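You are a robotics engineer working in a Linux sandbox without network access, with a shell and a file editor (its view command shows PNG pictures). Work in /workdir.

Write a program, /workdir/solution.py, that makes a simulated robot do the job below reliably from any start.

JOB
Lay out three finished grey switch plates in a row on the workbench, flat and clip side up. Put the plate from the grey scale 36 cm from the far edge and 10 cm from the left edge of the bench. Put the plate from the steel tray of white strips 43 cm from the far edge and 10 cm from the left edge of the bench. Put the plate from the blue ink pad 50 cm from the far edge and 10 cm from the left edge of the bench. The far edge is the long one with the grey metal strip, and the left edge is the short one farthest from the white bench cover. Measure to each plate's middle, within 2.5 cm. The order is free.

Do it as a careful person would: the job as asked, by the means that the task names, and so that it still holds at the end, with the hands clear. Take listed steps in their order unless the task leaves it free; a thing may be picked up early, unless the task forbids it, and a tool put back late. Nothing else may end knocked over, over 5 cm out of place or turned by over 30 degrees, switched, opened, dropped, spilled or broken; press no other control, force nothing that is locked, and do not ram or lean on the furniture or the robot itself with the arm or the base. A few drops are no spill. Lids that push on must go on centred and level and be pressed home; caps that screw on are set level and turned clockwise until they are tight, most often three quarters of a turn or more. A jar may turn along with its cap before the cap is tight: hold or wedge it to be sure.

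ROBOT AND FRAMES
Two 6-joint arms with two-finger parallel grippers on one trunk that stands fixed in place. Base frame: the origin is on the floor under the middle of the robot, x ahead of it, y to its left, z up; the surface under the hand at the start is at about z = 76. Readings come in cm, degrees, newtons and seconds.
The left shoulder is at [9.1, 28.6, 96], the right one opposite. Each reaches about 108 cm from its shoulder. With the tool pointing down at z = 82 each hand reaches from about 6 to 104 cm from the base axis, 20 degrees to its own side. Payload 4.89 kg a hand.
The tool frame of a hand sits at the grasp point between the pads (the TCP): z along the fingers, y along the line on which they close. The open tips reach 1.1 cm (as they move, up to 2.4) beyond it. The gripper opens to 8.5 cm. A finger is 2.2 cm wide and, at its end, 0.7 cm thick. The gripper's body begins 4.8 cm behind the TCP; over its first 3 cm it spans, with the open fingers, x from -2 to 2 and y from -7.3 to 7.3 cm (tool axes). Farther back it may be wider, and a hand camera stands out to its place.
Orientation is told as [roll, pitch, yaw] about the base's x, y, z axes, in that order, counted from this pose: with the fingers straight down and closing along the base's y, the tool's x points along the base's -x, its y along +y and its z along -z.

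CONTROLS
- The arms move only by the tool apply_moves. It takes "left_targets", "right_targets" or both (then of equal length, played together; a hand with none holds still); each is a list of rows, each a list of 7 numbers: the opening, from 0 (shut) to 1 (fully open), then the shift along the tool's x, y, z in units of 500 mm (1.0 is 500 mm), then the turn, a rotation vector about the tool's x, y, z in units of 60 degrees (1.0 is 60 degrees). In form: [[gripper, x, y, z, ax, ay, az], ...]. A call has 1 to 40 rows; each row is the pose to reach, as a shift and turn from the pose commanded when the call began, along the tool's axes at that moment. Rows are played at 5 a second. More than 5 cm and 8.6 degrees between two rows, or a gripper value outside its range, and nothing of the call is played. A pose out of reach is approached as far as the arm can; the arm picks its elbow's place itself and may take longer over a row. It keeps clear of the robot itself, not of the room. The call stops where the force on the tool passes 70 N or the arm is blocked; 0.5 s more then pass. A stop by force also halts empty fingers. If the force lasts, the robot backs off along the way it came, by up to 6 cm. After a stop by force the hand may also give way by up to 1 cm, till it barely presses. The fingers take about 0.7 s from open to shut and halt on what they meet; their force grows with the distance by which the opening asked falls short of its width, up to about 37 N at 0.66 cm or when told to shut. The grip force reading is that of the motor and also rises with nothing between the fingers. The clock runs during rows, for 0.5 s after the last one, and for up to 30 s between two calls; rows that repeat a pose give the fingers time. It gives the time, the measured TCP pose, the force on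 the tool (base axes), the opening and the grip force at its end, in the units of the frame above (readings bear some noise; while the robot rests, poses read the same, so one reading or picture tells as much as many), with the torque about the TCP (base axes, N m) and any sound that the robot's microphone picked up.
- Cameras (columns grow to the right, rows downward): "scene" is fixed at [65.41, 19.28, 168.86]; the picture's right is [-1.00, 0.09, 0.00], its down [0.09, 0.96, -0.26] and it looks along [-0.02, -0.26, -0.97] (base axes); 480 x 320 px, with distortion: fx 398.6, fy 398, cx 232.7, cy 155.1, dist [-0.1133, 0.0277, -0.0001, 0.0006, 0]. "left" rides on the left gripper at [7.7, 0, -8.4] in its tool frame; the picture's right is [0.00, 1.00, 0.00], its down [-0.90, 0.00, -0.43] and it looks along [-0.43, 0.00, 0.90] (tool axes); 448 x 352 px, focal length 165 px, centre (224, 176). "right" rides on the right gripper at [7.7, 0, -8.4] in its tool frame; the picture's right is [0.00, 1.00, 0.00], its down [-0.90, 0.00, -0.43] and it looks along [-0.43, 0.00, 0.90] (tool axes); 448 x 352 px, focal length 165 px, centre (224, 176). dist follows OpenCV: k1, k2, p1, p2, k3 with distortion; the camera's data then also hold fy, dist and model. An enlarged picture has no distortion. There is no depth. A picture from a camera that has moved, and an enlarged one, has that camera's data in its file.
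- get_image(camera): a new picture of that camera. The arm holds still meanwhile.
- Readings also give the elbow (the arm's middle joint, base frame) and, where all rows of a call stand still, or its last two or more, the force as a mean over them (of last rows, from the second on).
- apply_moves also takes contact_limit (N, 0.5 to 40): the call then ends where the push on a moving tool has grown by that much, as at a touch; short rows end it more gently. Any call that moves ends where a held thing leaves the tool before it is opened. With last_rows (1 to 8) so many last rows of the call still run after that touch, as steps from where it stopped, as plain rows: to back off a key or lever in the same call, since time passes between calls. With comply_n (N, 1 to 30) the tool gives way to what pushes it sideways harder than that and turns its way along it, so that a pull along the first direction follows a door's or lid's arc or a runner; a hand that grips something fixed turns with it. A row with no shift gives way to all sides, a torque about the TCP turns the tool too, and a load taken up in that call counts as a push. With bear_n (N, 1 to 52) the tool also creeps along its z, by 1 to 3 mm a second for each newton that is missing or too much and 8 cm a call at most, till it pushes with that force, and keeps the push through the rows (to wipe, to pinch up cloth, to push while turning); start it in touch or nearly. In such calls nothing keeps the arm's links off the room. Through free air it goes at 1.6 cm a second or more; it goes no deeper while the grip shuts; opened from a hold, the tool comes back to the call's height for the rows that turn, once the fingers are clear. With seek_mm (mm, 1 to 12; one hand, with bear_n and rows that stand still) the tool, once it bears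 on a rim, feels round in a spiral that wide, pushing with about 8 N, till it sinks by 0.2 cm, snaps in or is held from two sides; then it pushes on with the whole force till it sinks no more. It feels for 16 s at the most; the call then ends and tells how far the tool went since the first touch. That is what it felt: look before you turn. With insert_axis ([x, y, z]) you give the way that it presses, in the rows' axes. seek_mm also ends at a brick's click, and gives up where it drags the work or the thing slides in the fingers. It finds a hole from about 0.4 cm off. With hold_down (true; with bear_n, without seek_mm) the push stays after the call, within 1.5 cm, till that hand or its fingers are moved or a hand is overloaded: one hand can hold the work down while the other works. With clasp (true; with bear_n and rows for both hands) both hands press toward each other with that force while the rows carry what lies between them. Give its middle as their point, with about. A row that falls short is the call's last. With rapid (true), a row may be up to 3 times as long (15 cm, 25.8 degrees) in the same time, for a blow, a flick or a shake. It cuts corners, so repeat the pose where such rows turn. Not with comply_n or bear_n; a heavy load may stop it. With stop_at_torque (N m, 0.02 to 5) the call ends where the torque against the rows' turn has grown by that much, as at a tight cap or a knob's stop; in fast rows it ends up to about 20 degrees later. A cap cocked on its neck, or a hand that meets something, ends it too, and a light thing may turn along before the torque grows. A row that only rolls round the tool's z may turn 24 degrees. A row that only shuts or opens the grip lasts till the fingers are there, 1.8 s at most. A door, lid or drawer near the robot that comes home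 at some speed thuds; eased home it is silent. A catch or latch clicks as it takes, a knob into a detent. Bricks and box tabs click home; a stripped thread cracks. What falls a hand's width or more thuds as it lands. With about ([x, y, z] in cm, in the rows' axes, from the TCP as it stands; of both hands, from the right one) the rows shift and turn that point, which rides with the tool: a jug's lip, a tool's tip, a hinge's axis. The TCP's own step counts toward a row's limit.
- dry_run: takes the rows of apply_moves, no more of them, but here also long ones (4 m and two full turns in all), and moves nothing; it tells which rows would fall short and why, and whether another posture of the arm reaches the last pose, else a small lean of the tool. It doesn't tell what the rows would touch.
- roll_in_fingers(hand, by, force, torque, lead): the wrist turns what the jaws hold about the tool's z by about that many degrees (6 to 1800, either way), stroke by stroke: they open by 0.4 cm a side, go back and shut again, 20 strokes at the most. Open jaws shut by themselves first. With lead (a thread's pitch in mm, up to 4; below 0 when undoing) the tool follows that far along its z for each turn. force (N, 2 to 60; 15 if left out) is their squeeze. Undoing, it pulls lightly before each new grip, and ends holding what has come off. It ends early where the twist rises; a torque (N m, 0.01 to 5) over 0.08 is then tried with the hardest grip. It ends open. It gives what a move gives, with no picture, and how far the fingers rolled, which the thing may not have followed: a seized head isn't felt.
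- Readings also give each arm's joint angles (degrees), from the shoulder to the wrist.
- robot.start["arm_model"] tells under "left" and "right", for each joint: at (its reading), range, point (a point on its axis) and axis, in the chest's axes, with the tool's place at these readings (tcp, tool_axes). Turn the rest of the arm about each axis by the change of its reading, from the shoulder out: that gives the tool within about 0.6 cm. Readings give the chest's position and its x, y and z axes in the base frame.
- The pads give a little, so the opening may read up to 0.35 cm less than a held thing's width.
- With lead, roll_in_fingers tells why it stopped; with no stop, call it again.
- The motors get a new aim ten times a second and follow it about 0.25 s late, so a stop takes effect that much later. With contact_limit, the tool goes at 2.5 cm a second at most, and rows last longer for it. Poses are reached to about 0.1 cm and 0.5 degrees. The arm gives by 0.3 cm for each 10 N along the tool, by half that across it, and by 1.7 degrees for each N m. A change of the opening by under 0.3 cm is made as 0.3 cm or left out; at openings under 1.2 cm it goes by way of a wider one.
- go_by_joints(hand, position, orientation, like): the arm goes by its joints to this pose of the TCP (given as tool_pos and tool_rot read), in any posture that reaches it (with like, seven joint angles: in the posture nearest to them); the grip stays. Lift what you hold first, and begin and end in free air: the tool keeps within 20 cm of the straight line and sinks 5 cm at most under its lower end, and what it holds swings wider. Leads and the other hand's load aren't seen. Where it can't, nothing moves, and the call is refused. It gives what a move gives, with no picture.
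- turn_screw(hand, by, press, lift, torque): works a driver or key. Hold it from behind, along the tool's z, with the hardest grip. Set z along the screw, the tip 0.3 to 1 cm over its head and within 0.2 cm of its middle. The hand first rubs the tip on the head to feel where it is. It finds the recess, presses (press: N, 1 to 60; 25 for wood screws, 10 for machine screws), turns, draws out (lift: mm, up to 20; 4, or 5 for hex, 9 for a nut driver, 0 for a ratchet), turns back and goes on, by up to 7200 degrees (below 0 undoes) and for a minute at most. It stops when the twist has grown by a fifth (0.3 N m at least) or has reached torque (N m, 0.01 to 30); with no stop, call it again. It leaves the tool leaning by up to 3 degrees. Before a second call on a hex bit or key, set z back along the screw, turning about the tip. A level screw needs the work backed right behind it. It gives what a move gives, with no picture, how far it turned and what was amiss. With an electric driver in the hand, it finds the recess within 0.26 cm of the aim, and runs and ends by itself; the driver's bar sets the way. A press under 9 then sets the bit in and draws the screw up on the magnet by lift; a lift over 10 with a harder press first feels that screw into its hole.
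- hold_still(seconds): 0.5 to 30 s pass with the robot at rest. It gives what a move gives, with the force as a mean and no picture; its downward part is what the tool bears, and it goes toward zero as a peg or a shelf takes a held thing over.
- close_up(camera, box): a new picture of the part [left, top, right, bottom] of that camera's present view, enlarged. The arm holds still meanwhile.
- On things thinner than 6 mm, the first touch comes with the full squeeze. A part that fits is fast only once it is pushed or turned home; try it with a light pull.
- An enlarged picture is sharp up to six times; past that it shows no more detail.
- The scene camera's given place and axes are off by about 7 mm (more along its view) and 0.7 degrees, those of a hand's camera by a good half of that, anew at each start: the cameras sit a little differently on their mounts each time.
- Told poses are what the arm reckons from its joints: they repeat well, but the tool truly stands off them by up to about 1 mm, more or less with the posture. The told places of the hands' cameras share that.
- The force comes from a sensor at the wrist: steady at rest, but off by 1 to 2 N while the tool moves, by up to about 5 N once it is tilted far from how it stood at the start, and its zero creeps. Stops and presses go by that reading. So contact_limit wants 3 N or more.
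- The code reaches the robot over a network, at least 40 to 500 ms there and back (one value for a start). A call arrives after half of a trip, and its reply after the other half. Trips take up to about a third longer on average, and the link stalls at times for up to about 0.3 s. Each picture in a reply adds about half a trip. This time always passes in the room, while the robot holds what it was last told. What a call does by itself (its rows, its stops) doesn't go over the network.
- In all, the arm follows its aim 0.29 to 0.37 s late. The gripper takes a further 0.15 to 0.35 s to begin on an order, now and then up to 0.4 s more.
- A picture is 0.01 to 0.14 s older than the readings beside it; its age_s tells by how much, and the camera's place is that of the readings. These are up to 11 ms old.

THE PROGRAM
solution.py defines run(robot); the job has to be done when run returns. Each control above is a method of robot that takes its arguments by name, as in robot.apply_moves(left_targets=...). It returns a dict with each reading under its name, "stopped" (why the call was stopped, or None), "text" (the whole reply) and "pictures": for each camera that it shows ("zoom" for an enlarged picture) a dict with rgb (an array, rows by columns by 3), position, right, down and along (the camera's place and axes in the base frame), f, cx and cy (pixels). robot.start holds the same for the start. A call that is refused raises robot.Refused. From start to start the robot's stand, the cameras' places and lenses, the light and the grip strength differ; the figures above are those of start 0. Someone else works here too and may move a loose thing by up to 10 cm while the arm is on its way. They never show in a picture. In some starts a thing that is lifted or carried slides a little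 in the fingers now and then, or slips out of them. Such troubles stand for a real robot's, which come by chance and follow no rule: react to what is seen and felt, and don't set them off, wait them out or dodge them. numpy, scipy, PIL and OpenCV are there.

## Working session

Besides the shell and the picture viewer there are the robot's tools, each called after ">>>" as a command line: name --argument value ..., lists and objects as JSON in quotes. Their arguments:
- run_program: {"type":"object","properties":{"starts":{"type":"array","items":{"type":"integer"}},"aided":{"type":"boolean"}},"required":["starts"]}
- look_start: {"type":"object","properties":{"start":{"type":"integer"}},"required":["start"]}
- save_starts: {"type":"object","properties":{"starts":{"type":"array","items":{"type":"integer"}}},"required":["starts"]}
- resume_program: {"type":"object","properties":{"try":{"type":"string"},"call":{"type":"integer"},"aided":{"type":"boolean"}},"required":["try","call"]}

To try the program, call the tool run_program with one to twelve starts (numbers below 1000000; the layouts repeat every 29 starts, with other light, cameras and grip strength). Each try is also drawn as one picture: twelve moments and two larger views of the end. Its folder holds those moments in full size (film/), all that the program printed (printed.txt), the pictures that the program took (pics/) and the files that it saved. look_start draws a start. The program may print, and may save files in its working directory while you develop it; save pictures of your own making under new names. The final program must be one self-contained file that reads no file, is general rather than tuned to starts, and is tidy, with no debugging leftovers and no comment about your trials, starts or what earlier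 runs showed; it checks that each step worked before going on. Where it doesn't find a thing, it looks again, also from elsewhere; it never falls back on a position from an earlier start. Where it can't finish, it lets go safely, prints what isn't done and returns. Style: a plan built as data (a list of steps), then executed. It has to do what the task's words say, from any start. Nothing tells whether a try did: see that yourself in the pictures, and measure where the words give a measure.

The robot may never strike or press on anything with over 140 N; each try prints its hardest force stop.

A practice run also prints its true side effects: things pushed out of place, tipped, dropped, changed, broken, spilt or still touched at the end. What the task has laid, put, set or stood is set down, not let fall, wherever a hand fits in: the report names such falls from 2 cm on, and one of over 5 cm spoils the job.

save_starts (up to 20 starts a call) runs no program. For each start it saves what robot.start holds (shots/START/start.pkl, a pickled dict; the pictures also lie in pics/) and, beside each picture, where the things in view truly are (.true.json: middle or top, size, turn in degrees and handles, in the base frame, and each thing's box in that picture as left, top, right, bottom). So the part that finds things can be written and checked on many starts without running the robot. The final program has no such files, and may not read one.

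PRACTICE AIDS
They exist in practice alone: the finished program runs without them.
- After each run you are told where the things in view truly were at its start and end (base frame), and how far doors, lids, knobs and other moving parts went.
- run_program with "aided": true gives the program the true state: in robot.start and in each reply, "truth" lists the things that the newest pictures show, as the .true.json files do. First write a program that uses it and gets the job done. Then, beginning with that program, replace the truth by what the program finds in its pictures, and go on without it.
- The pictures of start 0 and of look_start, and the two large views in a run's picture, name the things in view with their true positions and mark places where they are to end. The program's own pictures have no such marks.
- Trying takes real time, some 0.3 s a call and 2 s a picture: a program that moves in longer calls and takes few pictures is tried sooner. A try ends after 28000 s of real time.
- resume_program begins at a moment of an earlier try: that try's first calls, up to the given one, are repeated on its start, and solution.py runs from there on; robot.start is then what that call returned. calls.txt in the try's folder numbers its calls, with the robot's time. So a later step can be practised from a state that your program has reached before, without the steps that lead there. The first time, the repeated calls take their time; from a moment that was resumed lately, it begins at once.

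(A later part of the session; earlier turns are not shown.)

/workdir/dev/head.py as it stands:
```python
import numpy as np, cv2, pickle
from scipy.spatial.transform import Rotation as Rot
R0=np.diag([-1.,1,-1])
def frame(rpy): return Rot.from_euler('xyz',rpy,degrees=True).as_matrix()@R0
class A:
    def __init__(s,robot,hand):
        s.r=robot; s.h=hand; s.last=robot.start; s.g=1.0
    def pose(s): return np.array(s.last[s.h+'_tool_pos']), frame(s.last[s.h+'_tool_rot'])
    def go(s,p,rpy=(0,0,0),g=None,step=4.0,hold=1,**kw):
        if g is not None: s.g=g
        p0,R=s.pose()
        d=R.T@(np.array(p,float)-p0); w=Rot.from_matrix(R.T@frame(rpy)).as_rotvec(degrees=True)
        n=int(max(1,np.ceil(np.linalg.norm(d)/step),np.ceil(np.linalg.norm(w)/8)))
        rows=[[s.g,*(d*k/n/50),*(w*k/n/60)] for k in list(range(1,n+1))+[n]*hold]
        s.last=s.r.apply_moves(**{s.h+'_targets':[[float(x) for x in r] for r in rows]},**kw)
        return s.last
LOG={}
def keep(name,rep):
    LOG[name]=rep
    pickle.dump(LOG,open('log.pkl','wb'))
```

View /workdir/dev/b.png

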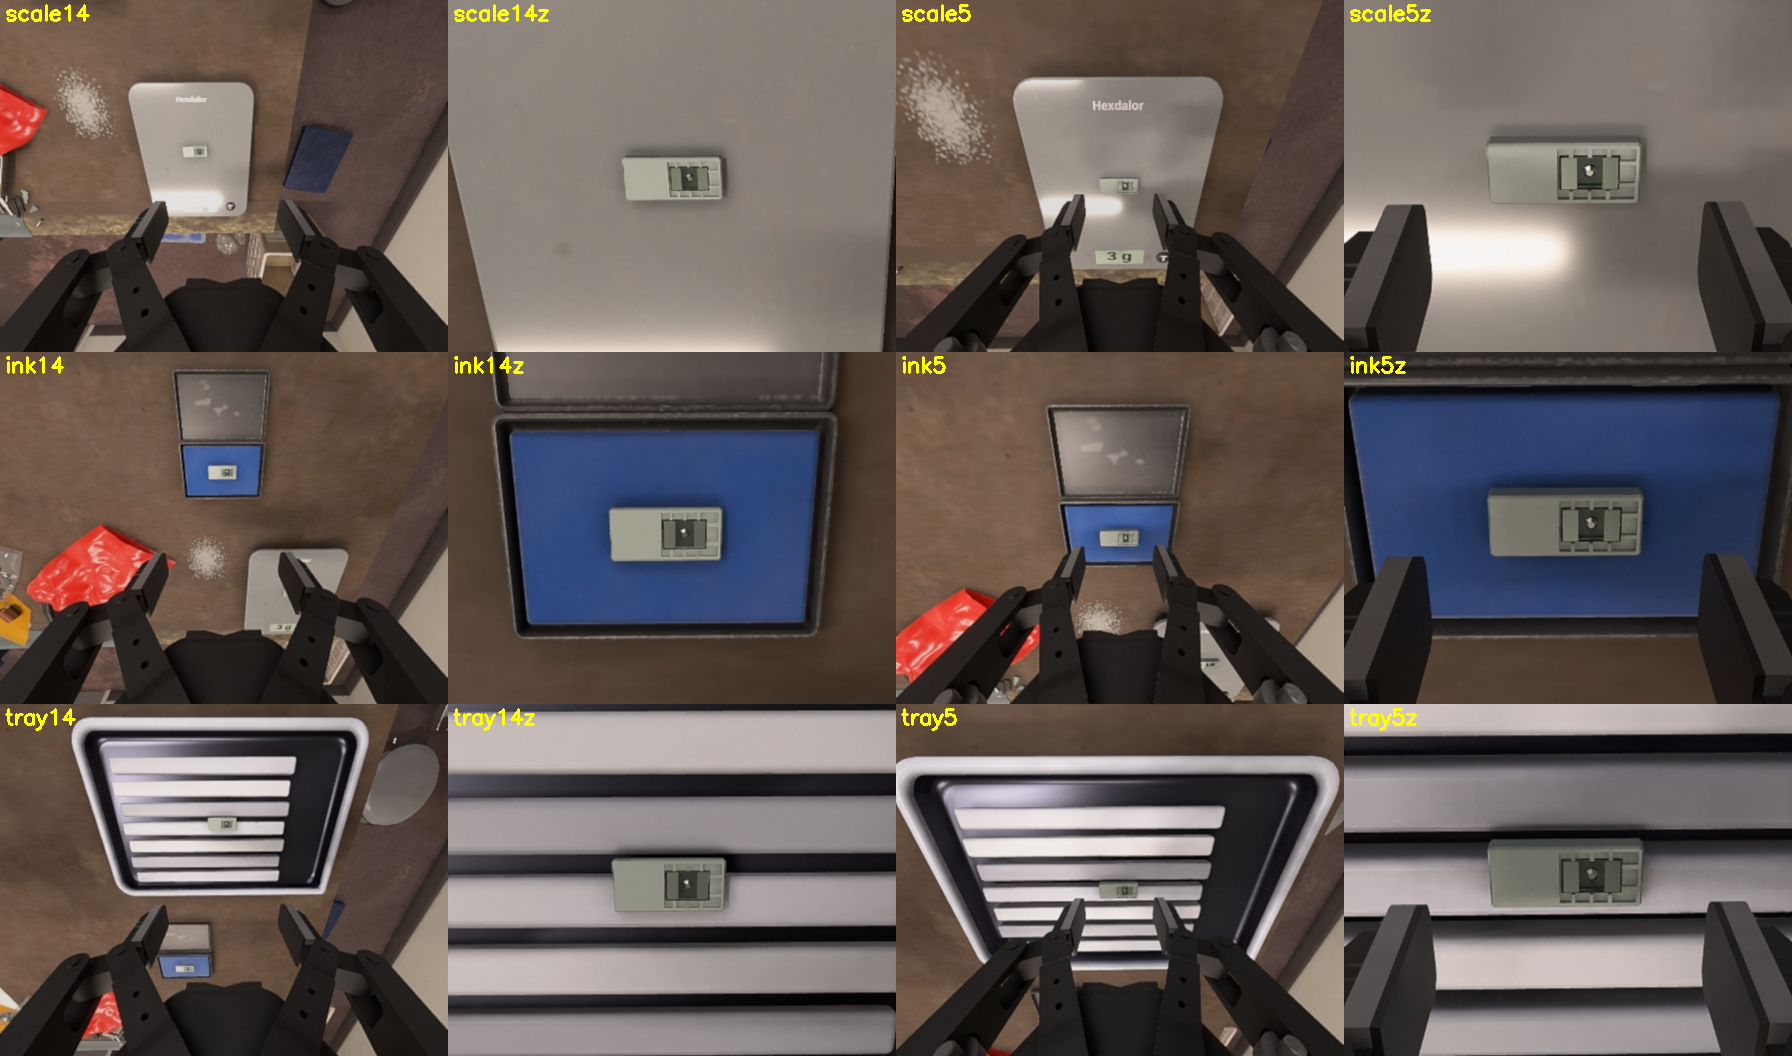

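View /workdir/dev/a.png

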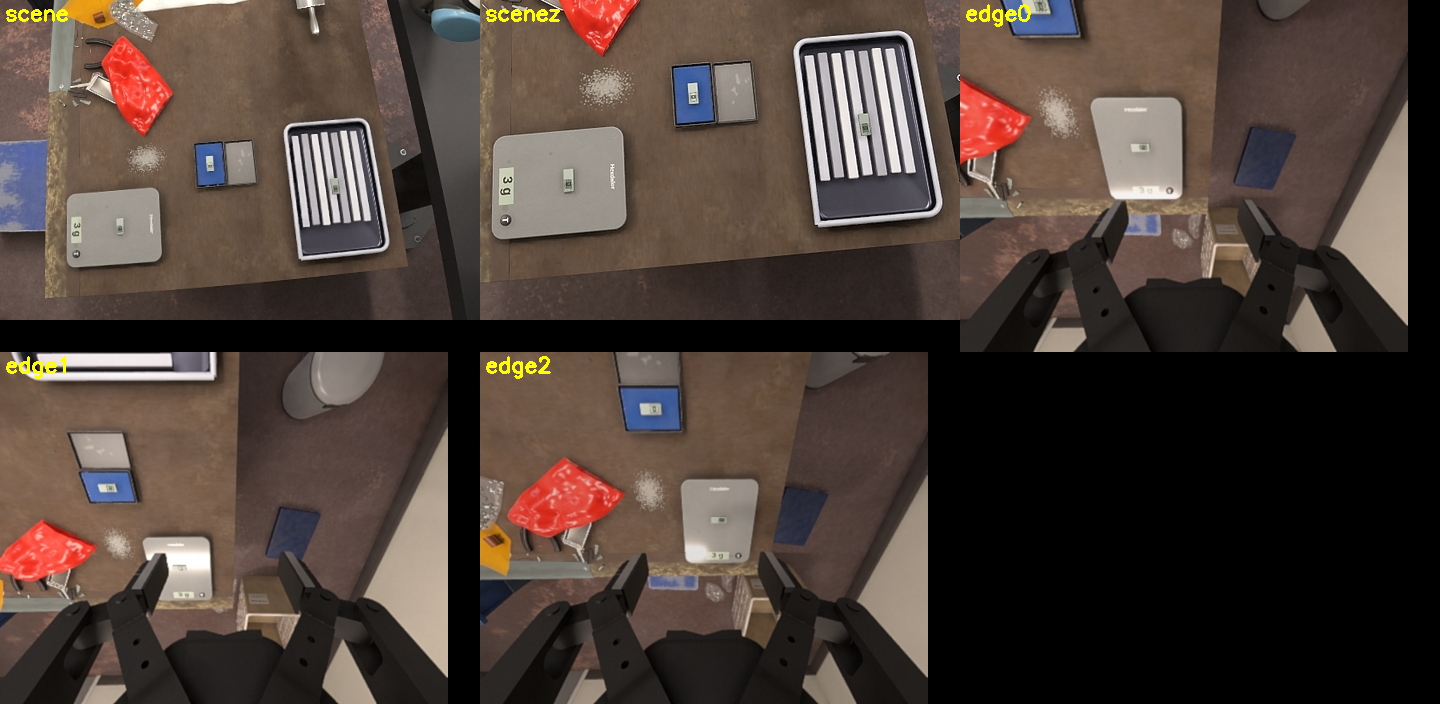

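```bash
cd /workdir; cp dev/head.py solution.py; cat >> solution.py <<'EOF'
def tip(o): return np.interp(o,[0,1.7,2.5,3.63,4.25,5.12,5.92,6.85,8.53],[2.42,2.46,2.44,2.33,2.26,2.11,1.96,1.72,1.10])
def plates(rep): return [t for t in rep['truth'] if t['name']=='assembled switch plate'] if isinstance(rep['truth'],list) else [t for t in rep['truth']['things'] if t['name']=='assembled switch plate']
N=[0]
def zoom(robot,L,p,name,w=56):
    im=robot.get_image(camera='left'); N[0]+=1; keep(f'{N[0]}{name}',im)
    c=im['pictures']['left']; d=np.array(p)-c['position']; u=c['cx']+c['f']*d@c['right']/(d@c['along']); v=c['cy']+c['f']*d@c['down']/(d@c['along'])
    u=np.clip(u,w,448-w); v=np.clip(v,44,352-44)
    z=robot.close_up(camera='left',box=[int(u-w),int(v-44),int(u+w),int(v+44)]); keep(f'{N[0]}{name}z',z)
    return im
def brief(n,r): print(n,r['time_s'],r['left_tool_pos'],r['left_tool_rot'],r['left_opening'],r['left_gripper_force'],r['left_ft_force'],r['stopped'],[l for l in r['text'].split('\n') if 'sound' in l or 'hear' in l])
def run(robot):
    L=A(robot,'left'); R=A(robot,'right')
    r=R.go([50,-45,105])
    sc=robot.get_image(camera='scene'); keep('scene',sc)
    P=sorted(plates(sc),key=lambda t:-t['centre'][0])
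    print([(t['centre'],t['yaw']) for t in P])
    ox,oy=P[0]['centre'][0]-91.2,P[0]['centre'][1]-10
    for name,t,gx in (('scale',P[0],74),('tray',P[2],67),('ink',P[1],60)):
      p=np.array(t['centre']); goal=np.array([gx+ox,15+oy,76.25])
      for attempt in range(3):
        for k in range(4):
            yaw=(t['yaw'])%180-90
            brief('over',L.go([p[0],p[1],max(p[2]+7,L.pose()[0][2]-20)],(0,0,yaw),g=0.62,hold=2))
            im=zoom(robot,L,p,name)
            t=min(plates(im),key=lambda t:np.linalg.norm(np.array(t['centre'])-p))
            q=np.array(t['centre']); print('  see',t)
            ok=np.linalg.norm(q-p)<0.3; p=q
            if ok: break
        z=t['foot_top_z'][0]+tip(3.7)+0.08
        brief('down',L.go([p[0],p[1],z+1],(0,0,yaw),hold=1))
        brief('down',L.go([p[0],p[1],z],(0,0,yaw),hold=1,step=0.3,contact_limit=4))
        im=zoom(robot,L,p,name+'pre'); print('  see',[(t['centre'],t['yaw'],t['tilt']) for t in plates(im)])
        brief('close',L.go([p[0],p[1],z],(0,0,yaw),g=0.3,hold=0))
        brief('lift',L.go([p[0],p[1],82.5],(0,0,yaw),step=1.5))
        im=zoom(robot,L,[p[0],p[1],80.2],name+'held'); print('  see',[(t['centre'],t['yaw'],t['tilt']) for t in plates(im)])
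        brief('carry',L.go([goal[0],goal[1],82.5],step=3))
        im=zoom(robot,L,[goal[0],goal[1],80.2],name+'carried'); print('  see',[(t['centre'],t['yaw'],t['tilt']) for t in plates(im)])
        if L.last['left_opening']<3.2:
            sc=robot.get_image(camera='scene'); 
            L.go([goal[0],goal[1]+20,90],g=.62); sc=robot.get_image(camera='scene'); N[0]+=1; keep(f'{N[0]}lost',sc)
            print('LOST',[(t['centre'],t['yaw'],t['tilt']) for t in plates(sc)])
            c=[u for u in plates(sc) if all(np.linalg.norm(np.array(u['centre'])-v['centre'])>1 for v in P if v is not t) and not (abs(u['centre'][1]-goal[1])<.5 and min(abs(u['centre'][0]-ox-g) for g in (60,67,74))<.5)]
            if not c: break
            t=c[0]; p=np.array(t['centre'])
            continue
        brief('lower',L.go([goal[0],goal[1],79.3]))
        brief('lower',L.go([goal[0],goal[1],78.0],step=0.2,contact_limit=3))
        brief('open',L.go(L.pose()[0],g=0.62,hold=0))
        brief('up',L.go([goal[0],goal[1],84]))
        im=zoom(robot,L,goal,name+'put'); print('  see',[(t['centre'],t['yaw'],t['tilt']) for t in plates(im)])
        break
    L.go([60,35,100])
    keep('end',robot.get_image(camera='scene'))
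EOF
```

```text
(no output)
```

>>> run_program --starts '[0,1,2,3]' --aided true

```text
start 0: the program ran to its end; ended at 68 s after 64 calls; force stops 0; side effects: none; picture: runs/004_start0/film.png
truly, at the start (base frame, cm): assembled switch plate middle [91.2, 10.0, 78.0], turned 90.0 degrees; workbench top [80.0, -73.0, 76.0], turned 90.0 degrees; assembled switch plate middle [69.6, -3.0, 77.6], turned 90.0 degrees; assembled switch plate middle [41.0, 5.0, 77.8], turned 90.0 degrees; white plastic strip middle [48.8, 2.8, 77.0], turned 180.0 degrees; ink pad middle [66.0, -3.0, 76.8], turned 90.0 degrees; white plastic strip middle [46.4, 2.5, 77.0], turned 180.0 degrees; fitted contact clip middle [69.6, -2.4, 77.7], turned 90.0 degrees; white plastic strip middle [44.0, 2.8, 77.0], turned 180.0 degrees; white plastic strip middle [41.6, 2.5, 77.0], turned 180.0 degrees; white plastic strip middle [39.2, 2.8, 77.0], turned 180.0 degrees; fitted contact clip middle [41.0, 5.6, 77.9], turned 90.0 degrees; steel tray middle [41.0, 5.0, 77.2], turned 180.0 degrees; white plastic strip middle [36.8, 2.5, 77.0], turned 180.0 degrees; white plastic strip middle [34.4, 2.8, 77.0], turned 180.0 degrees; metal scoop middle [40.0, -45.0, 78.1], turned 90.0 degrees
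truly, at the end (base frame, cm): assembled switch plate middle [74.0, 15.0, 76.2], turned 90.0 degrees; assembled switch plate middle [60.0, 15.0, 76.2], turned 90.0 degrees; assembled switch plate middle [67.0, 15.1, 76.2], turned 90.0 degrees; metal scoop middle [40.0, -45.0, 78.1], turned 90.0 degrees; fitted contact clip middle [60.0, 15.6, 76.3], turned 90.0 degrees; fitted contact clip middle [67.0, 15.7, 76.3], turned 90.0 degrees; fitted contact clip middle [74.0, 15.6, 76.3], turned 90.0 degrees; hand brush middle [37.5, -70.4, 79.9], turned 90.0 degrees; steel clip dish middle [63.0, -67.5, 76.5], turned 94.0 degrees; moulded switch plate middle [74.9, -60.5, 76.2], turned -56.0 degrees; white plastic strip middle [48.8, 2.8, 77.0], turned 180.0 degrees; white plastic strip middle [46.4, 2.5, 77.0], turned 180.0 degrees; moulded switch plate middle [76.6, -61.8, 76.7], turned -96.0 degrees; steel tray middle [41.0, 5.0, 77.2], turned 180.0 degrees; white plastic strip middle [44.0, 2.8, 77.0], turned 180.0 degrees; moulded switch plate middle [78.3, -61.0, 76.2], turned -126.0 degrees
truly, parts that move: digital scale tare button slides from 0 (shut) to 2 (open) mm: -0 at the start, -0 to -0 on the way, -0 at the end
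 []
lift 34.3 [41.01, 5.07, 82.46] [0.0, 0.0, 0.0] 3.69 37.0 [-0.3, -0.4, 0.0] None []
  see [([74.0, 15.0, 76.2], 90.0, 0), ([69.6, -3.0, 77.6], 90.0, 0), ([41.0, 5.1, 80.3], 90.0, 0)]
carry 37.9 [66.96, 14.97, 82.43] [0.0, 0.0, 0.0] 3.69 36.6 [-0.3, 0.0, -0.2] None []
  see [([74.0, 15.0, 76.2], 90.0, 0), ([69.6, -3.0, 77.6], 90.0, 0), ([67.0, 15.0, 80.3], 90.0, 0)]
lower 39.8 [67.04, 14.95, 79.33] [0.0, 0.0, 0.0] 3.69 36.7 [-1.1, -0.3, -0.2] None []
lower 41.9 [67.05, 15.03, 78.4] [0.0, 0.0, 0.0] 3.69 36.9 [0.4, -0.3, 0.1] stopped in row 7 (left hand): the force on the tool changed by as much as was asked; the commanded pose now lies on the row's line, as far along as the tool got []
open 43.3 [67.05, 15.03, 78.4] [0.0, 0.0, 0.0] 5.27 0.1 [0.6, -0.4, -0.2] None []
up 44.7 [66.97, 15.04, 84.0] [0.0, 0.0, 0.0] 5.27 0.1 [0.0, -0.6, -0.1] None []
  see [([74.0, 15.0, 76.2], 90.0, 0), ([69.6, -3.0, 77.6], 90.0, 0), ([67.0, 15.1, 76.2], 90.0, 0)]
over 47.6 [69.57, -3.09, 84.54] [0.0, 0.0, 0.0] 5.27 0.1 [0.1, -0.4, 0.1] None []
  see {'name': 'assembled switch plate', 'centre': [69.6, -3.0, 77.6], 'size': [3.7, 1.7, 0.5], 'yaw': 90.0, 'tilt': 0, 'foot_top_z': [77.4, 77.9]}
down 49.5 [69.57, -2.95, 80.86] [0.0, 0.0, 0.0] 5.27 0.1 [-0.9, -0.1, 0.8] None []
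down 51.3 [69.62, -3.08, 79.76] [0.0, 0.0, 0.0] 5.27 0.1 [-0.9, -0.1, -0.3] None []
  see [([74.0, 15.0, 76.2], 90.0, 0), ([69.6, -3.0, 77.6], 90.0, 0), ([67.0, 15.1, 76.2], 90.0, 0)]
close 53.3 [69.62, -2.95, 79.87] [0.0, 0.0, 0.0] 3.69 36.4 [-0.6, -0.2, 0.2] None []
lift 54.7 [69.63, -2.95, 82.44] [0.0, 0.0, 0.0] 3.69 36.5 [0.0, -0.3, 0.0] None []
  see [([74.0, 15.0, 76.2], 90.0, 0), ([69.6, -2.9, 80.3], 90.0, 0), ([67.0, 15.1, 76.2], 90.0, 0)]
carry 57.8 [59.97, 15.01, 82.54] [0.0, 0.0, 0.0] 3.69 37.0 [-0.1, -0.3, -0.1] None []
  see [([74.0, 15.0, 76.2], 90.0, 0), ([60.0, 15.0, 80.4], 90.0, 0), ([67.0, 15.1, 76.2], 90.0, 0)]
lower 59.7 [59.96, 14.97, 79.33] [0.0, 0.0, 0.0] 3.69 37.1 [-0.7, -0.8, 0.2] None []
lower 61.9 [60.01, 14.96, 78.42] [0.0, 0.0, 0.0] 3.69 36.5 [-0.1, -0.7, 0.8] stopped in row 8 (left hand): the force on the tool changed by as much as was asked; the commanded pose now lies on the row's line, as far along as the tool got []
open 63.3 [60.01, 14.96, 78.42] [0.0, 0.0, 0.0] 5.27 0.1 [-0.2, -0.3, -0.1] None []
up 64.7 [59.94, 14.98, 83.99] [0.0, 0.0, 0.0] 5.27 0.0 [-0.7, -0.3, 0.2] None []
  see [([74.0, 15.0, 76.2], 90.0, 0), ([60.0, 15.0, 76.2], 90.0, 0), ([67.0, 15.1, 76.2], 90.0, 0)]

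start 1: the program ran to its end; ended at 60 s after 64 calls; force stops 0; side effects: none; picture: runs/004_start1/film.png
truly, at the start (base frame, cm): assembled switch plate middle [86.2, 5.0, 78.0], turned 90.0 degrees; assembled switch plate middle [64.6, -8.0, 77.6], turned 90.0 degrees; assembled switch plate middle [36.0, 0.0, 77.8], turned 90.0 degrees; ink pad middle [61.0, -8.0, 76.8], turned 90.0 degrees; white plastic strip middle [43.8, -2.2, 77.0], turned 180.0 degrees; white plastic strip middle [41.4, -2.5, 77.0], turned 180.0 degrees; white plastic strip middle [39.0, -2.2, 77.0], turned 180.0 degrees; white plastic strip middle [36.6, -2.5, 77.0], turned 180.0 degrees; fitted contact clip middle [36.0, 0.6, 77.9], turned 90.0 degrees; white plastic strip middle [34.2, -2.2, 77.0], turned 180.0 degrees; steel tray middle [36.0, 0.0, 77.2], turned 180.0 degrees; white plastic strip middle [31.8, -2.5, 77.0], turned 180.0 degrees; white plastic strip middle [29.4, -2.2, 77.0], turned 180.0 degrees; red plastic bag middle [82.9, -32.2, 77.4]; digital scale middle [88.0, 5.0, 76.9], turned 90.0 degrees
truly, at the end (base frame, cm): assembled switch plate middle [68.9, 10.0, 76.2], turned 90.0 degrees; workbench top [75.0, -78.0, 76.0], turned 90.0 degrees; assembled switch plate middle [55.0, 10.0, 76.2], turned 90.0 degrees; assembled switch plate middle [62.1, 10.0, 76.2], turned 90.0 degrees; metal scoop middle [35.0, -50.0, 78.1], turned 90.0 degrees; fitted contact clip middle [62.1, 10.6, 76.3], turned 90.0 degrees; fitted contact clip middle [55.0, 10.6, 76.3], turned 90.0 degrees; fitted contact clip middle [68.9, 10.6, 76.3], turned 90.0 degrees; hand brush middle [32.5, -75.4, 79.9], turned 90.0 degrees; moulded switch plate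 middle [69.9, -65.5, 76.2], turned -56.0 degrees; steel clip dish middle [58.0, -72.5, 76.5], turned 94.0 degrees; moulded switch plate middle [71.6, -66.8, 76.7], turned -96.0 degrees; moulded switch plate middle [72.7, -69.5, 77.2], turned -84.0 degrees; moulded switch plate middle [71.7, -69.9, 76.2], turned 117.0 degrees; bag of contact clips middle [82.6, -51.1, 76.5]; moulded switch plate middle [71.4, -71.9, 76.7], turned -148.0 degrees
truly, parts that move: digital scale tare button slides from 0 (shut) to 2 (open) mm: -0 at the start, -0 to -0 on the way, -0 at the end
ne []
lift 30.5 [36.05, -0.01, 82.58] [0.2, -0.3, 0.0] 3.69 45.2 [-0.1, 0.1, -0.6] None []
  see [([68.9, 10.0, 76.2], 90.0, 0), ([64.6, -8.0, 77.6], 90.0, 0), ([36.2, 0.0, 80.4], 90.0, 1)]
carry 33.7 [61.99, 9.98, 82.3] [0.0, 0.1, -0.1] 3.69 44.3 [-0.2, -0.1, 0.1] None []
  see [([68.9, 10.0, 76.2], 90.0, 0), ([64.6, -8.0, 77.6], 90.0, 0), ([62.1, 10.0, 80.2], 90.0, 0)]
lower 35.1 [61.97, 9.98, 79.33] [0.0, 0.1, -0.1] 3.69 44.8 [0.1, 0.2, 0.6] None []
lower 37.2 [62.05, 10.0, 78.37] [0.0, 0.1, -0.1] 3.69 44.7 [-0.1, -0.2, 1.1] stopped in row 8 (left hand): the force on the tool changed by as much as was asked; the commanded pose now lies on the row's line, as far along as the tool got []
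open 38.8 [62.05, 10.0, 78.37] [0.0, 0.1, -0.1] 5.28 0.1 [0.1, 0.3, 0.6] None []
up 40.0 [62.03, 10.0, 84.04] [0.0, 0.1, -0.1] 5.28 0.0 [-0.2, -0.3, 0.0] None []
  see [([68.9, 10.0, 76.2], 90.0, 0), ([64.6, -8.0, 77.6], 90.0, 0), ([62.1, 10.0, 76.2], 90.0, 0)]
over 42.4 [64.59, -7.99, 84.55] [-0.1, 0.1, 0.4] 5.28 0.2 [0.0, 0.3, -0.2] None []
  see {'name': 'assembled switch plate', 'centre': [64.6, -8.0, 77.6], 'size': [3.7, 1.7, 0.5], 'yaw': 90.0, 'tilt': 0, 'foot_top_z': [77.4, 77.9]}
down 43.9 [64.69, -8.04, 80.8] [0.1, -0.4, -0.1] 5.28 0.0 [-0.2, 0.1, 0.4] None []
down 45.6 [64.54, -7.96, 79.79] [-0.1, 0.1, -0.1] 5.28 0.1 [0.0, 0.2, 0.7] None []
  see [([68.9, 10.0, 76.2], 90.0, 0), ([64.6, -8.0, 77.6], 90.0, 0), ([62.1, 10.0, 76.2], 90.0, 0)]
close 47.4 [64.68, -8.01, 79.89] [-0.1, 0.1, -0.1] 3.69 45.2 [-0.2, -0.1, 0.9] None []
lift 48.7 [64.57, -7.97, 82.42] [-0.1, 0.1, -0.1] 3.69 44.7 [0.0, -0.1, 0.1] None []
  see [([68.9, 10.0, 76.2], 90.0, 0), ([64.5, -8.0, 80.2], 90.0, 0), ([62.1, 10.0, 76.2], 90.0, 0)]
carry 51.3 [54.89, 9.88, 82.6] [0.3, -0.3, 0.3] 3.69 45.2 [0.1, -0.2, 0.4] None []
  see [([68.9, 10.0, 76.2], 90.0, 0), ([54.8, 9.9, 80.4], 90.0, 1), ([62.1, 10.0, 76.2], 90.0, 0)]
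lower 52.7 [55.05, 10.04, 79.24] [0.1, 0.1, -0.2] 3.69 44.8 [-0.3, -0.1, 0.3] None []
lower 54.6 [55.03, 10.03, 78.5] [0.0, 0.1, -0.2] 3.69 44.9 [0.1, -0.2, 1.4] stopped in row 7 (left hand): the force on the tool changed by as much as was asked; the commanded pose now lies on the row's line, as far along as the tool got []
open 56.2 [55.03, 10.03, 78.5] [0.0, 0.1, 0.3] 5.28 0.0 [0.0, -0.1, 0.7] None []
up 57.5 [54.9, 9.96, 84.01] [-0.1, -0.2, -0.1] 5.28 0.2 [0.2, -0.1, -0.1] None []
  see [([68.9, 10.0, 76.2], 90.0, 0), ([55.0, 10.0, 76.2], 90.0, 0), ([62.1, 10.0, 76.2], 90.0, 0)]

start 2: the program ran to its end; ended at 68 s after 78 calls; force stops 0; side effects: none; picture: runs/004_start2/film.png
truly, at the start (base frame, cm): assembled switch plate middle [91.2, 5.0, 78.0], turned 90.0 degrees; workbench top [80.0, -78.0, 76.0], turned 90.0 degrees; assembled switch plate middle [69.6, -8.0, 77.6], turned 90.0 degrees; assembled switch plate middle [41.0, 0.0, 77.8], turned 90.0 degrees; white plastic strip middle [48.8, -2.2, 77.0], turned 180.0 degrees; white plastic strip middle [46.4, -2.5, 77.0], turned 180.0 degrees; white plastic strip middle [44.0, -2.2, 77.0], turned 180.0 degrees; fitted contact clip middle [69.6, -7.4, 77.7], turned 90.0 degrees; ink pad middle [66.0, -8.0, 76.8], turned 90.0 degrees; white plastic strip middle [41.6, -2.5, 77.0], turned 180.0 degrees; fitted contact clip middle [41.0, 0.6, 77.9], turned 90.0 degrees; white plastic strip middle [39.2, -2.2, 77.0], turned 180.0 degrees; steel tray middle [41.0, 0.0, 77.2], turned 180.0 degrees; white plastic strip middle [36.8, -2.5, 77.0], turned 180.0 degrees; white plastic strip middle [34.4, -2.2, 77.0], turned 180.0 degrees; digital scale middle [93.0, 5.0, 76.9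], turned 90.0 degrees
truly, at the end (base frame, cm): assembled switch plate middle [91.2, 5.0, 78.0], turned 90.0 degrees; workbench top [80.0, -78.0, 76.0], turned 90.0 degrees; assembled switch plate middle [60.0, 10.0, 76.2], turned 90.0 degrees; assembled switch plate middle [67.1, 10.0, 76.2], turned 90.0 degrees; metal scoop middle [40.0, -50.0, 78.1], turned 90.0 degrees; fitted contact clip middle [60.0, 10.6, 76.3], turned 90.0 degrees; fitted contact clip middle [67.1, 10.6, 76.3], turned 90.0 degrees; hand brush middle [37.5, -75.4, 79.9], turned 90.0 degrees; steel clip dish middle [63.0, -72.5, 76.5], turned 94.0 degrees; moulded switch plate middle [74.9, -65.5, 76.2], turned -56.0 degrees; moulded switch plate middle [76.6, -66.8, 76.7], turned -96.0 degrees
truly, parts that move: digital scale tare button slides from 0 (shut) to 2 (open) mm: -0 at the start, -0 to -0 on the way, -0 at the end
.5], 'yaw': 90.0, 'tilt': 0, 'foot_top_z': [77.4, 77.9]}
down 39.3 [69.58, -8.02, 80.86] [0.1, 0.1, 0.0] 5.28 0.0 [-0.1, -0.3, 0.6] None []
down 40.9 [69.61, -8.0, 79.74] [0.1, 0.1, 0.0] 5.28 0.2 [0.0, 0.1, -0.2] None []
  see [([91.2, 5.0, 78.0], 90.0, 0), ([69.6, -8.0, 77.6], 90.0, 0), ([67.1, 10.0, 76.2], 90.0, 0)]
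close 42.7 [69.61, -7.99, 79.87] [-0.3, -0.3, -0.1] 3.69 30.7 [0.0, 0.1, 0.2] None []
lift 44.0 [69.61, -7.98, 82.48] [0.1, 0.1, 0.0] 3.69 30.5 [0.0, -0.1, -0.7] None []
  see [([91.2, 5.0, 78.0], 90.0, 0), ([69.6, -8.0, 80.3], 90.0, 0), ([67.1, 10.0, 76.2], 90.0, 0)]
carry 46.1 [60.31, 9.28, 82.49] [-0.2, -0.1, -0.1] 2.6 0.0 [-0.1, 0.1, -0.1] stopped in row 7 (left hand): the held thing left the tool; the commanded pose is now the measured one []
  see [([91.2, 5.0, 78.0], 90.0, 0), ([62.3, 6.5, 76.2], 96.0, 0), ([67.1, 10.0, 76.2], 90.0, 0)]
LOST [([91.2, 5.0, 78.0], 90.0, 0), ([62.3, 6.5, 76.2], 96.0, 0), ([67.1, 10.0, 76.2], 90.0, 0)]
over 51.3 [62.34, 6.58, 83.09] [0.1, -0.1, 6.0] 5.28 0.1 [-0.1, 0.1, -0.1] None []
  see {'name': 'assembled switch plate', 'centre': [62.3, 6.5, 76.2], 'size': [3.7, 1.7, 0.5], 'yaw': 96.0, 'tilt': 0, 'foot_top_z': [76.0, 76.5]}
down 52.6 [62.27, 6.5, 79.39] [0.3, 0.2, 6.0] 5.28 0.0 [-0.3, 0.1, -0.1] None []
down 54.3 [62.29, 6.49, 78.47] [-0.2, -0.1, 6.0] 5.28 0.1 [0.2, -0.2, 0.0] None []
  see [([91.2, 5.0, 78.0], 90.0, 0), ([62.3, 6.5, 76.2], 96.0, 0), ([67.1, 10.0, 76.2], 90.0, 0)]
close 56.0 [62.31, 6.49, 78.37] [-0.2, -0.1, 6.0] 3.69 30.8 [-0.1, -0.4, -0.1] None []
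lift 57.5 [62.36, 6.57, 82.55] [0.3, 0.2, 6.0] 3.69 31.0 [-0.1, -0.2, -0.5] None []
  see [([91.2, 5.0, 78.0], 90.0, 0), ([62.3, 6.5, 80.4], 96.0, 1), ([67.1, 10.0, 76.2], 90.0, 0)]
carry 59.1 [59.98, 9.94, 82.43] [0.1, 0.0, 0.0] 3.69 30.8 [0.2, -0.1, -0.6] None []
  see [([91.2, 5.0, 78.0], 90.0, 0), ([60.0, 9.9, 80.3], 90.0, 0), ([67.1, 10.0, 76.2], 90.0, 0)]
lower 60.5 [59.98, 9.93, 79.35] [-0.2, 0.0, 0.0] 3.69 30.7 [-0.4, -0.3, 0.0] None []
lower 62.5 [59.99, 10.04, 78.38] [-0.2, 0.0, 0.0] 3.69 30.4 [-0.3, 0.0, 0.5] stopped in row 7 (left hand): the force on the tool changed by as much as was asked; the commanded pose now lies on the row's line, as far along as the tool got []
open 63.9 [59.99, 10.04, 78.38] [-0.2, 0.0, 0.0] 5.28 0.1 [-0.3, -0.2, 0.0] None []
up 65.2 [60.05, 9.94, 83.96] [0.5, -0.1, 0.0] 5.28 0.1 [-0.3, 0.1, -0.3] None []
  see [([91.2, 5.0, 78.0], 90.0, 0), ([60.0, 10.0, 76.2], 90.0, 0), ([67.1, 10.0, 76.2], 90.0, 0)]

start 3: the program ran to its end; ended at 77 s after 64 calls; force stops 0; side effects: none; picture: runs/004_start3/film.png
truly, at the start (base frame, cm): assembled switch plate middle [91.2, 10.0, 78.0], turned 90.0 degrees; assembled switch plate middle [69.6, -3.0, 77.6], turned 90.0 degrees; assembled switch plate middle [41.0, 5.0, 77.8], turned 90.0 degrees; white plastic strip middle [48.8, 2.8, 77.0], turned 180.0 degrees; ink pad middle [66.0, -3.0, 76.8], turned 90.0 degrees; white plastic strip middle [46.4, 2.5, 77.0], turned 180.0 degrees; fitted contact clip middle [69.6, -2.4, 77.7], turned 90.0 degrees; white plastic strip middle [44.0, 2.8, 77.0], turned 180.0 degrees; white plastic strip middle [41.6, 2.5, 77.0], turned 180.0 degrees; white plastic strip middle [39.2, 2.8, 77.0], turned 180.0 degrees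; fitted contact clip middle [41.0, 5.6, 77.9], turned 90.0 degrees; steel tray middle [41.0, 5.0, 77.2], turned 180.0 degrees; white plastic strip middle [36.8, 2.5, 77.0], turned 180.0 degrees; white plastic strip middle [34.4, 2.8, 77.0], turned 180.0 degrees; metal scoop middle [40.0, -45.0, 78.1], turned 90.0 degrees; red plastic bag middle [87.9, -27.2, 77.4]
truly, at the end (base frame, cm): assembled switch plate middle [74.0, 15.6, 76.2], turned 90.0 degrees; workbench top [80.0, -73.0, 76.0], turned 90.0 degrees; assembled switch plate middle [60.0, 15.1, 76.2], turned 90.0 degrees; assembled switch plate middle [67.0, 15.1, 76.2], turned 90.0 degrees; metal scoop middle [40.0, -45.0, 78.1], turned 90.0 degrees; fitted contact clip middle [60.0, 15.7, 76.3], turned 90.0 degrees; fitted contact clip middle [67.0, 15.7, 76.3], turned 90.0 degrees; fitted contact clip middle [74.0, 16.2, 76.3], turned 90.0 degrees; hand brush middle [37.5, -70.4, 79.9], turned 90.0 degrees; steel clip dish middle [63.0, -67.5, 76.5], turned 94.0 degrees; moulded switch plate middle [74.9, -60.5, 76.2], turned -56.0 degrees; white plastic strip middle [48.8, 2.8, 77.0], turned -180.0 degrees; white plastic strip middle [46.4, 2.5, 77.0], turned -180.0 degrees; steel tray middle [41.0, 5.0, 77.2], turned -180.0 degrees; white plastic strip middle [44.0, 2.8, 77.0], turned -180.0 degrees; white plastic strip middle [41.6, 2.5, 77.0], turned 180.0 degrees
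truly, parts that move: digital scale tare button slides from 0 (shut) to 2 (open) mm: -0 at the start, -0 to -0 on the way, -0 at the end; pliers handle turns from 0 (shut) to 17 (open) degrees: 0 at the start, 0 to 0 on the way, 0 at the end
t 38.4 [41.03, 5.01, 82.48] [0.2, 0.2, -0.1] 3.67 33.1 [-0.1, -0.7, -0.4] None []
  see [([74.0, 15.6, 76.2], 90.0, 0), ([69.6, -3.0, 77.6], 90.0, 0), ([41.0, 5.1, 80.3], 90.0, 0)]
carry 42.5 [66.93, 15.03, 82.62] [-0.1, -0.2, -0.1] 3.67 32.9 [0.4, 0.0, 0.0] None []
  see [([74.0, 15.6, 76.2], 90.0, 0), ([69.6, -3.0, 77.6], 90.0, 0), ([66.9, 15.1, 80.5], 90.0, 0)]
lower 44.7 [67.01, 15.02, 79.28] [-0.1, -0.2, -0.1] 3.67 33.1 [0.3, -1.0, 0.3] None []
lower 46.9 [67.03, 15.03, 78.4] [0.2, 0.0, 0.3] 3.67 32.9 [-0.4, -0.3, 1.0] stopped in row 7 (left hand): the force on the tool changed by as much as was asked; the commanded pose now lies on the row's line, as far along as the tool got []
open 48.6 [67.03, 15.03, 78.4] [0.2, 0.0, 0.3] 5.27 0.1 [-0.6, -0.4, 0.4] None []
up 50.3 [66.99, 14.99, 83.98] [-0.1, 0.3, -0.2] 5.27 0.0 [0.0, -0.5, -0.6] None []
  see [([74.0, 15.6, 76.2], 90.0, 0), ([69.6, -3.0, 77.6], 90.0, 0), ([67.0, 15.1, 76.2], 90.0, 0)]
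over 53.6 [69.55, -3.05, 84.63] [-0.1, -0.3, -0.2] 5.27 0.1 [-0.5, 0.1, 0.0] None []
  see {'name': 'assembled switch plate', 'centre': [69.6, -3.0, 77.6], 'size': [3.7, 1.7, 0.5], 'yaw': 90.0, 'tilt': 0, 'foot_top_z': [77.4, 77.9]}
down 55.7 [69.6, -2.95, 80.76] [0.0, 0.1, 0.0] 5.27 0.0 [0.0, -0.4, 0.4] None []
down 57.6 [69.58, -2.97, 79.88] [0.0, 0.1, 0.0] 5.27 0.0 [-0.1, -0.6, 0.3] None []
  see [([74.0, 15.6, 76.2], 90.0, 0), ([69.6, -3.0, 77.6], 90.0, 0), ([67.0, 15.1, 76.2], 90.0, 0)]
close 60.2 [69.65, -3.06, 79.81] [0.0, 0.1, 0.0] 3.67 32.5 [-0.4, -0.8, 0.2] None []
lift 61.8 [69.62, -2.99, 82.44] [0.0, 0.1, 0.0] 3.67 32.7 [0.8, -0.7, -0.4] None []
  see [([74.0, 15.6, 76.2], 90.0, 0), ([69.6, -2.9, 80.3], 90.0, 0), ([67.0, 15.1, 76.2], 90.0, 0)]
carry 65.2 [59.9, 15.01, 82.54] [0.0, 0.1, 0.0] 3.67 33.0 [0.0, -0.5, 0.3] None []
  see [([74.0, 15.6, 76.2], 90.0, 0), ([59.9, 15.1, 80.4], 90.0, 0), ([67.0, 15.1, 76.2], 90.0, 0)]
lower 67.4 [60.07, 14.98, 79.2] [-0.1, -0.4, 0.0] 3.67 32.8 [-0.1, -0.4, 0.5] None []
lower 69.6 [60.04, 15.01, 78.41] [0.0, -0.4, 0.0] 3.67 32.5 [-0.2, -0.7, 1.3] stopped in row 7 (left hand): the force on the tool changed by as much as was asked; the commanded pose now lies on the row's line, as far along as the tool got []
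open 71.4 [60.05, 15.01, 78.41] [0.1, 0.3, 0.0] 5.27 0.1 [-0.3, -0.4, 0.0] None []
up 72.9 [59.87, 15.01, 83.98] [0.0, 0.2, 0.0] 5.27 0.1 [0.2, -0.1, -0.2] None []
  see [([74.0, 15.6, 76.2], 90.0, 0), ([60.0, 15.1, 76.2], 90.0, 0), ([67.0, 15.1, 76.2], 90.0, 0)]
```

```bash
cd /workdir; head -22 runs/004_start2/printed.txt | cut -c1-230; echo; head -14 runs/004_start3/printed.txt | cut -c1-200
```

```text
[([91.2, 5.0, 78.0], 90.0), ([69.6, -8.0, 77.6], 90.0), ([41.0, 0.0, 77.8], 90.0)]
over 5.5 [90.16, 5.75, 85.39] [-0.1, -0.2, 0.1] 5.32 0.0 [0.1, 0.5, 0.1] None []
  see {'name': 'assembled switch plate', 'centre': [91.2, 5.0, 78.0], 'size': [3.7, 1.7, 0.5], 'yaw': 90.0, 'tilt': 0, 'foot_top_z': [77.8, 78.3]}
down 6.8 [90.5, 5.46, 83.27] [-0.1, -0.4, 0.1] 5.32 0.1 [0.1, -0.2, -0.1] None []
down 9.1 [90.71, 5.22, 81.33] [-0.2, -0.5, 0.1] 5.32 0.0 [0.2, -0.2, 0.3] None []
  see [([91.2, 5.0, 78.0], 90.0, 0), ([69.6, -8.0, 77.6], 90.0, 0), ([41.0, 0.0, 77.8], 90.0, 0)]
close 10.9 [90.84, 5.21, 80.83] [-0.2, -0.6, 0.1] 2.52 0.2 [-0.3, 0.1, 0.2] None []
lift 11.7 [90.78, 5.22, 81.26] [-0.2, -0.6, 0.1] 2.52 0.1 [0.1, -0.2, -0.5] None []
  see [([91.2, 5.0, 78.0], 90.0, 0), ([69.6, -8.0, 77.6], 90.0, 0), ([41.0, 0.0, 77.8], 90.0, 0)]
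carry 14.2 [73.98, 10.08, 82.46] [-0.2, 0.0, -0.4] 2.52 0.0 [0.3, 0.1, 0.1] None []
  see [([91.2, 5.0, 78.0], 90.0, 0), ([69.6, -8.0, 77.6], 90.0, 0), ([41.0, 0.0, 77.8], 90.0, 0)]
LOST [([91.2, 5.0, 78.0], 90.0, 0), ([69.6, -8.0, 77.6], 90.0, 0), ([41.0, 0.0, 77.8], 90.0, 0)]
over 20.3 [41.02, 0.01, 84.67] [0.1, 0.0, 0.1] 5.32 0.0 [0.2, 0.1, -0.3] None []
  see {'name': 'assembled switch plate', 'centre': [41.0, 0.0, 77.8], 'size': [3.7, 1.7, 0.5], 'yaw': 90.0, 'tilt': 0, 'foot_top_z': [77.6, 78.1]}
down 21.6 [41.03, -0.07, 80.93] [0.2, 0.0, 0.1] 5.32 0.2 [-0.1, -0.4, 0.1] None []
down 23.3 [41.02, 0.01, 80.1] [-0.3, -0.3, 0.1] 5.32 0.0 [-0.2, 0.0, 0.0] None []
  see [([91.2, 5.0, 78.0], 90.0, 0), ([69.6, -8.0, 77.6], 90.0, 0), ([41.0, 0.0, 77.8], 90.0, 0)]
close 25.1 [41.02, -0.02, 80.0] [0.1, 0.0, -0.1] 3.69 30.4 [-0.2, -0.4, -0.2] None []
lift 26.4 [40.98, 0.01, 82.48] [0.1, 0.0, -0.1] 3.69 31.1 [0.1, 0.0, -0.1] None []
  see [([91.2, 5.0, 78.0], 90.0, 0), ([69.6, -8.0, 77.6], 90.0, 0), ([41.0, 0.0, 80.3], 90.0, 1)]
carry 29.5 [67.0, 9.96, 82.37] [0.1, 0.0, -0.1] 3.69 31.1 [0.1, -0.2, -0.6] None []
  see [([91.2, 5.0, 78.0], 90.0, 0), ([69.6, -8.0, 77.6], 90.0, 0), ([67.0, 9.9, 80.2], 90.0, 1)]

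[([91.2, 10.0, 78.0], 90.0), ([69.6, -3.0, 77.6], 90.0), ([41.0, 5.0, 77.8], 90.0)]
over 6.8 [91.2, 10.04, 84.98] [-0.1, 0.0, -0.1] 5.33 0.0 [-0.3, -0.9, -0.4] None []
  see {'name': 'assembled switch plate', 'centre': [91.2, 10.0, 78.0], 'size': [3.7, 1.7, 0.5], 'yaw': 90.0, 'tilt': 0, 'foot_top_z': [77.8, 78.3]}
down 9.0 [91.19, 10.0, 81.16] [-0.1, 0.0, -0.1] 5.33 0.1 [0.0, -1.0, 0.0] None []
down 10.9 [91.19, 10.0, 80.25] [-0.1, 0.0, -0.1] 5.33 0.1 [0.2, -0.8, 0.4] None []
  see [([91.2, 10.0, 78.0], 90.0, 0), ([69.6, -3.0, 77.6], 90.0, 0), ([41.0, 5.0, 77.8], 90.0, 0)]
close 13.6 [91.21, 9.99, 80.3] [0.4, 0.2, 0.4] 3.73 32.8 [0.2, -1.2, 2.4] None []
lift 15.1 [91.19, 10.0, 82.39] [0.0, 0.0, -0.1] 3.73 32.6 [0.1, -0.6, -0.4] None []
  see [([91.2, 10.1, 80.1], 90.0, 1), ([69.6, -3.0, 77.6], 90.0, 0), ([41.0, 5.0, 77.8], 90.0, 0)]
carry 18.5 [73.97, 15.04, 82.45] [-0.1, -0.2, -0.1] 3.73 32.6 [0.4, -1.2, 0.0] None []
  see [([73.9, 15.1, 80.2], 90.0, 1), ([69.6, -3.0, 77.6], 90.0, 0), ([41.0, 5.0, 77.8], 90.0, 0)]
lower 20.7 [74.01, 14.97, 79.3] [-0.1, -0.2, -0.1] 3.73 33.0 [0.1, -1.0, 0.2] None []
lower 22.8 [74.02, 14.96, 78.53] [0.3, 0.0, 0.3] 3.73 32.4 [-0.1, -0.3, 0.9] stopped in row 7 (left hand): the force on the tool changed by as much as was asked; the commanded pose now lies on the row
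open 24.5 [74.02, 14.96, 78.54] [-0.3, 0.1, -0.1] 5.27 0.0 [0.0, -0.7, 0.3] None []
```

```bash
cd /workdir; cp dev/head.py solution.py; cat >> solution.py <<'EOF'
def run(robot):
    L=A(robot,'left'); R=A(robot,'right')
    R.go([50,-45,105])
    L.go([80,8,88],g=0.65)
    p0,Rm=L.pose()
    rows=[]
    for p,a in (([91.2,5,80],0),([91.2,5,80],-3),([91.2,5,85],-3),([91.2,5,85],-6),([101.2,5,80],-20),([101.2,5,80],-30)):
        d=Rm.T@(np.array(p)-p0); w=Rot.from_matrix(Rm.T@frame([0,a,0])).as_rotvec(degrees=True)
        rows.append([1.0,*map(float,d/50),*map(float,w/60)])
    r=robot.dry_run(left_targets=rows); print(r)
    r=robot.dry_run(left_targets=rows[:1]); print(r)
    r=robot.dry_run(left_targets=rows[3:4]); print(r)
    L.go([69.6,-8,82])
    r=L.go([69.6,-8,78.5],step=0.2,hold=0,contact_limit=3); print(r['left_tool_pos'],r['left_opening'])
    L.go([69.6,-8,84])
    keep('ink',robot.get_image(camera='left'))
    keep('inkz',robot.close_up(camera='left',box=[149,120,299,238]))
    for a in (0,-5,-10,-20,-30,-45,-60,15,30):
        L.go([66,10,82],(0,a,0),g=0.45)
        r=L.go([66,10,77],(0,a,0),step=0.25,hold=0,contact_limit=3); print(a,r['left_tool_pos'],r['left_tool_rot'],r['left_opening'],r['left_moment'])
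        L.go([66,10,82],(0,a,0))
    keep('b',robot.get_image(camera='scene'))
EOF
```

```text
(no output)
```

>>> run_program --starts '[2]'

```text
start 2: the program ran to its end; ended at 70 s after 38 calls; force stops 0; side effects: none; picture: runs/005_start2/film.png
truly, at the start (base frame, cm): assembled switch plate middle [91.2, 5.0, 78.0], turned 90.0 degrees; workbench top [80.0, -78.0, 76.0], turned 90.0 degrees; assembled switch plate middle [69.6, -8.0, 77.6], turned 90.0 degrees; assembled switch plate middle [41.0, 0.0, 77.8], turned 90.0 degrees; white plastic strip middle [48.8, -2.2, 77.0], turned 180.0 degrees; white plastic strip middle [46.4, -2.5, 77.0], turned 180.0 degrees; white plastic strip middle [44.0, -2.2, 77.0], turned 180.0 degrees; fitted contact clip middle [69.6, -7.4, 77.7], turned 90.0 degrees; ink pad middle [66.0, -8.0, 76.8], turned 90.0 degrees; white plastic strip middle [41.6, -2.5, 77.0], turned 180.0 degrees; fitted contact clip middle [41.0, 0.6, 77.9], turned 90.0 degrees; white plastic strip middle [39.2, -2.2, 77.0], turned 180.0 degrees; steel tray middle [41.0, 0.0, 77.2], turned 180.0 degrees; white plastic strip middle [36.8, -2.5, 77.0], turned 180.0 degrees; white plastic strip middle [34.4, -2.2, 77.0], turned 180.0 degrees; digital scale middle [93.0, 5.0, 76.9], turned 90.0 degrees
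truly, at the end (base frame, cm): assembled switch plate middle [91.2, 5.0, 78.0], turned 90.0 degrees; workbench top [80.0, -78.0, 76.0], turned 90.0 degrees; assembled switch plate middle [69.6, -8.0, 77.6], turned 90.0 degrees; assembled switch plate middle [41.0, 0.0, 77.8], turned 90.0 degrees; fitted contact clip middle [69.6, -7.4, 77.7], turned 90.0 degrees; ink pad middle [66.0, -8.0, 76.8], turned 90.0 degrees; white plastic strip middle [48.8, -2.2, 77.0], turned 180.0 degrees; white plastic strip middle [46.4, -2.5, 77.0], turned 180.0 degrees; white plastic strip middle [44.0, -2.2, 77.0], turned 180.0 degrees; fitted contact clip middle [91.2, 5.6, 78.1], turned 90.0 degrees; steel tray middle [41.0, 0.0, 77.2], turned 180.0 degrees; white plastic strip middle [41.6, -2.5, 77.0], turned 180.0 degrees; digital scale middle [93.0, 5.0, 76.9], turned 90.0 degrees; white plastic strip middle [39.2, -2.2, 77.0], turned 180.0 degrees; metal scoop middle [40.0, -50.0, 78.1], turned 90.0 degrees; white plastic strip middle [36.8, -2.5, 77.0], turned 180.0 degrees
truly, parts that move: digital scale tare button slides from 0 (shut) to 2 (open) mm: -0 at the start, -0 to -0 on the way, -0 at the end
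{'stopped': None, 'text': 'left hand would fall short: row 1, 5, 6 (row 1: joint 3 at its end (1 is at the shoulder); short by 0.7 cm and 0.0 degrees; another posture of the arm reaches the last pose)', 'left hand would fall short': 'row 1, 5, 6 (row 1: joint 3 at its end (1 is at the shoulder); short by 0.7 cm and 0.0 degrees; another posture of the arm reaches the last pose)', 'pictures': {}}
{'stopped': None, 'text': 'left hand would fall short: row 1 (row 1: joint 3 at its end (1 is at the shoulder); short by 0.7 cm and 0.0 degrees; no clear posture reaches the last pose from here; it does with the tool turned by [0.0, -30.0, 0.0] degrees about the base axes)', 'left hand would fall short': 'row 1 (row 1: joint 3 at its end (1 is at the shoulder); short by 0.7 cm and 0.0 degrees; no clear posture reaches the last pose from here; it does with the tool turned by [0.0, -30.0, 0.0] degrees about the base axes)', 'pictures': {}}
{'stopped': None, 'text': 'every row is in reach', 'every row is in reach': '', 'pictures': {}}
[69.66, -7.97, 79.37] 5.52
0 [66.02, 10.02, 78.27] [0.0, 0.0, 0.1] 3.84 [0.04, 0.04, 0.0]
-5 [66.0, 9.95, 78.37] [0.0, -5.0, 0.1] 3.84 [0.0, 0.02, -0.02]
-10 [66.0, 9.98, 78.42] [0.0, -10.0, 0.1] 3.84 [-0.07, -0.03, -0.01]
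-20 [65.99, 9.93, 78.55] [0.2, -19.9, -0.1] 3.84 [-0.07, 0.01, -0.03]
-30 [66.01, 10.01, 78.54] [-0.2, -30.0, 0.4] 3.84 [-0.07, 0.07, -0.08]
-45 [65.96, 9.97, 78.4] [0.0, -44.8, 0.2] 3.84 [-0.11, 0.21, -0.1]
-60 [66.07, 9.26, 81.7] [-0.2, -60.8, 0.2] 3.84 [-0.04, 0.12, -0.11]
15 [65.99, 9.98, 78.5] [0.1, 15.0, -0.1] 3.84 [0.09, -0.01, -0.01]
30 [66.05, 9.99, 78.52] [-0.2, 30.0, 0.0] 3.84 [0.24, 0.17, -0.09]
```

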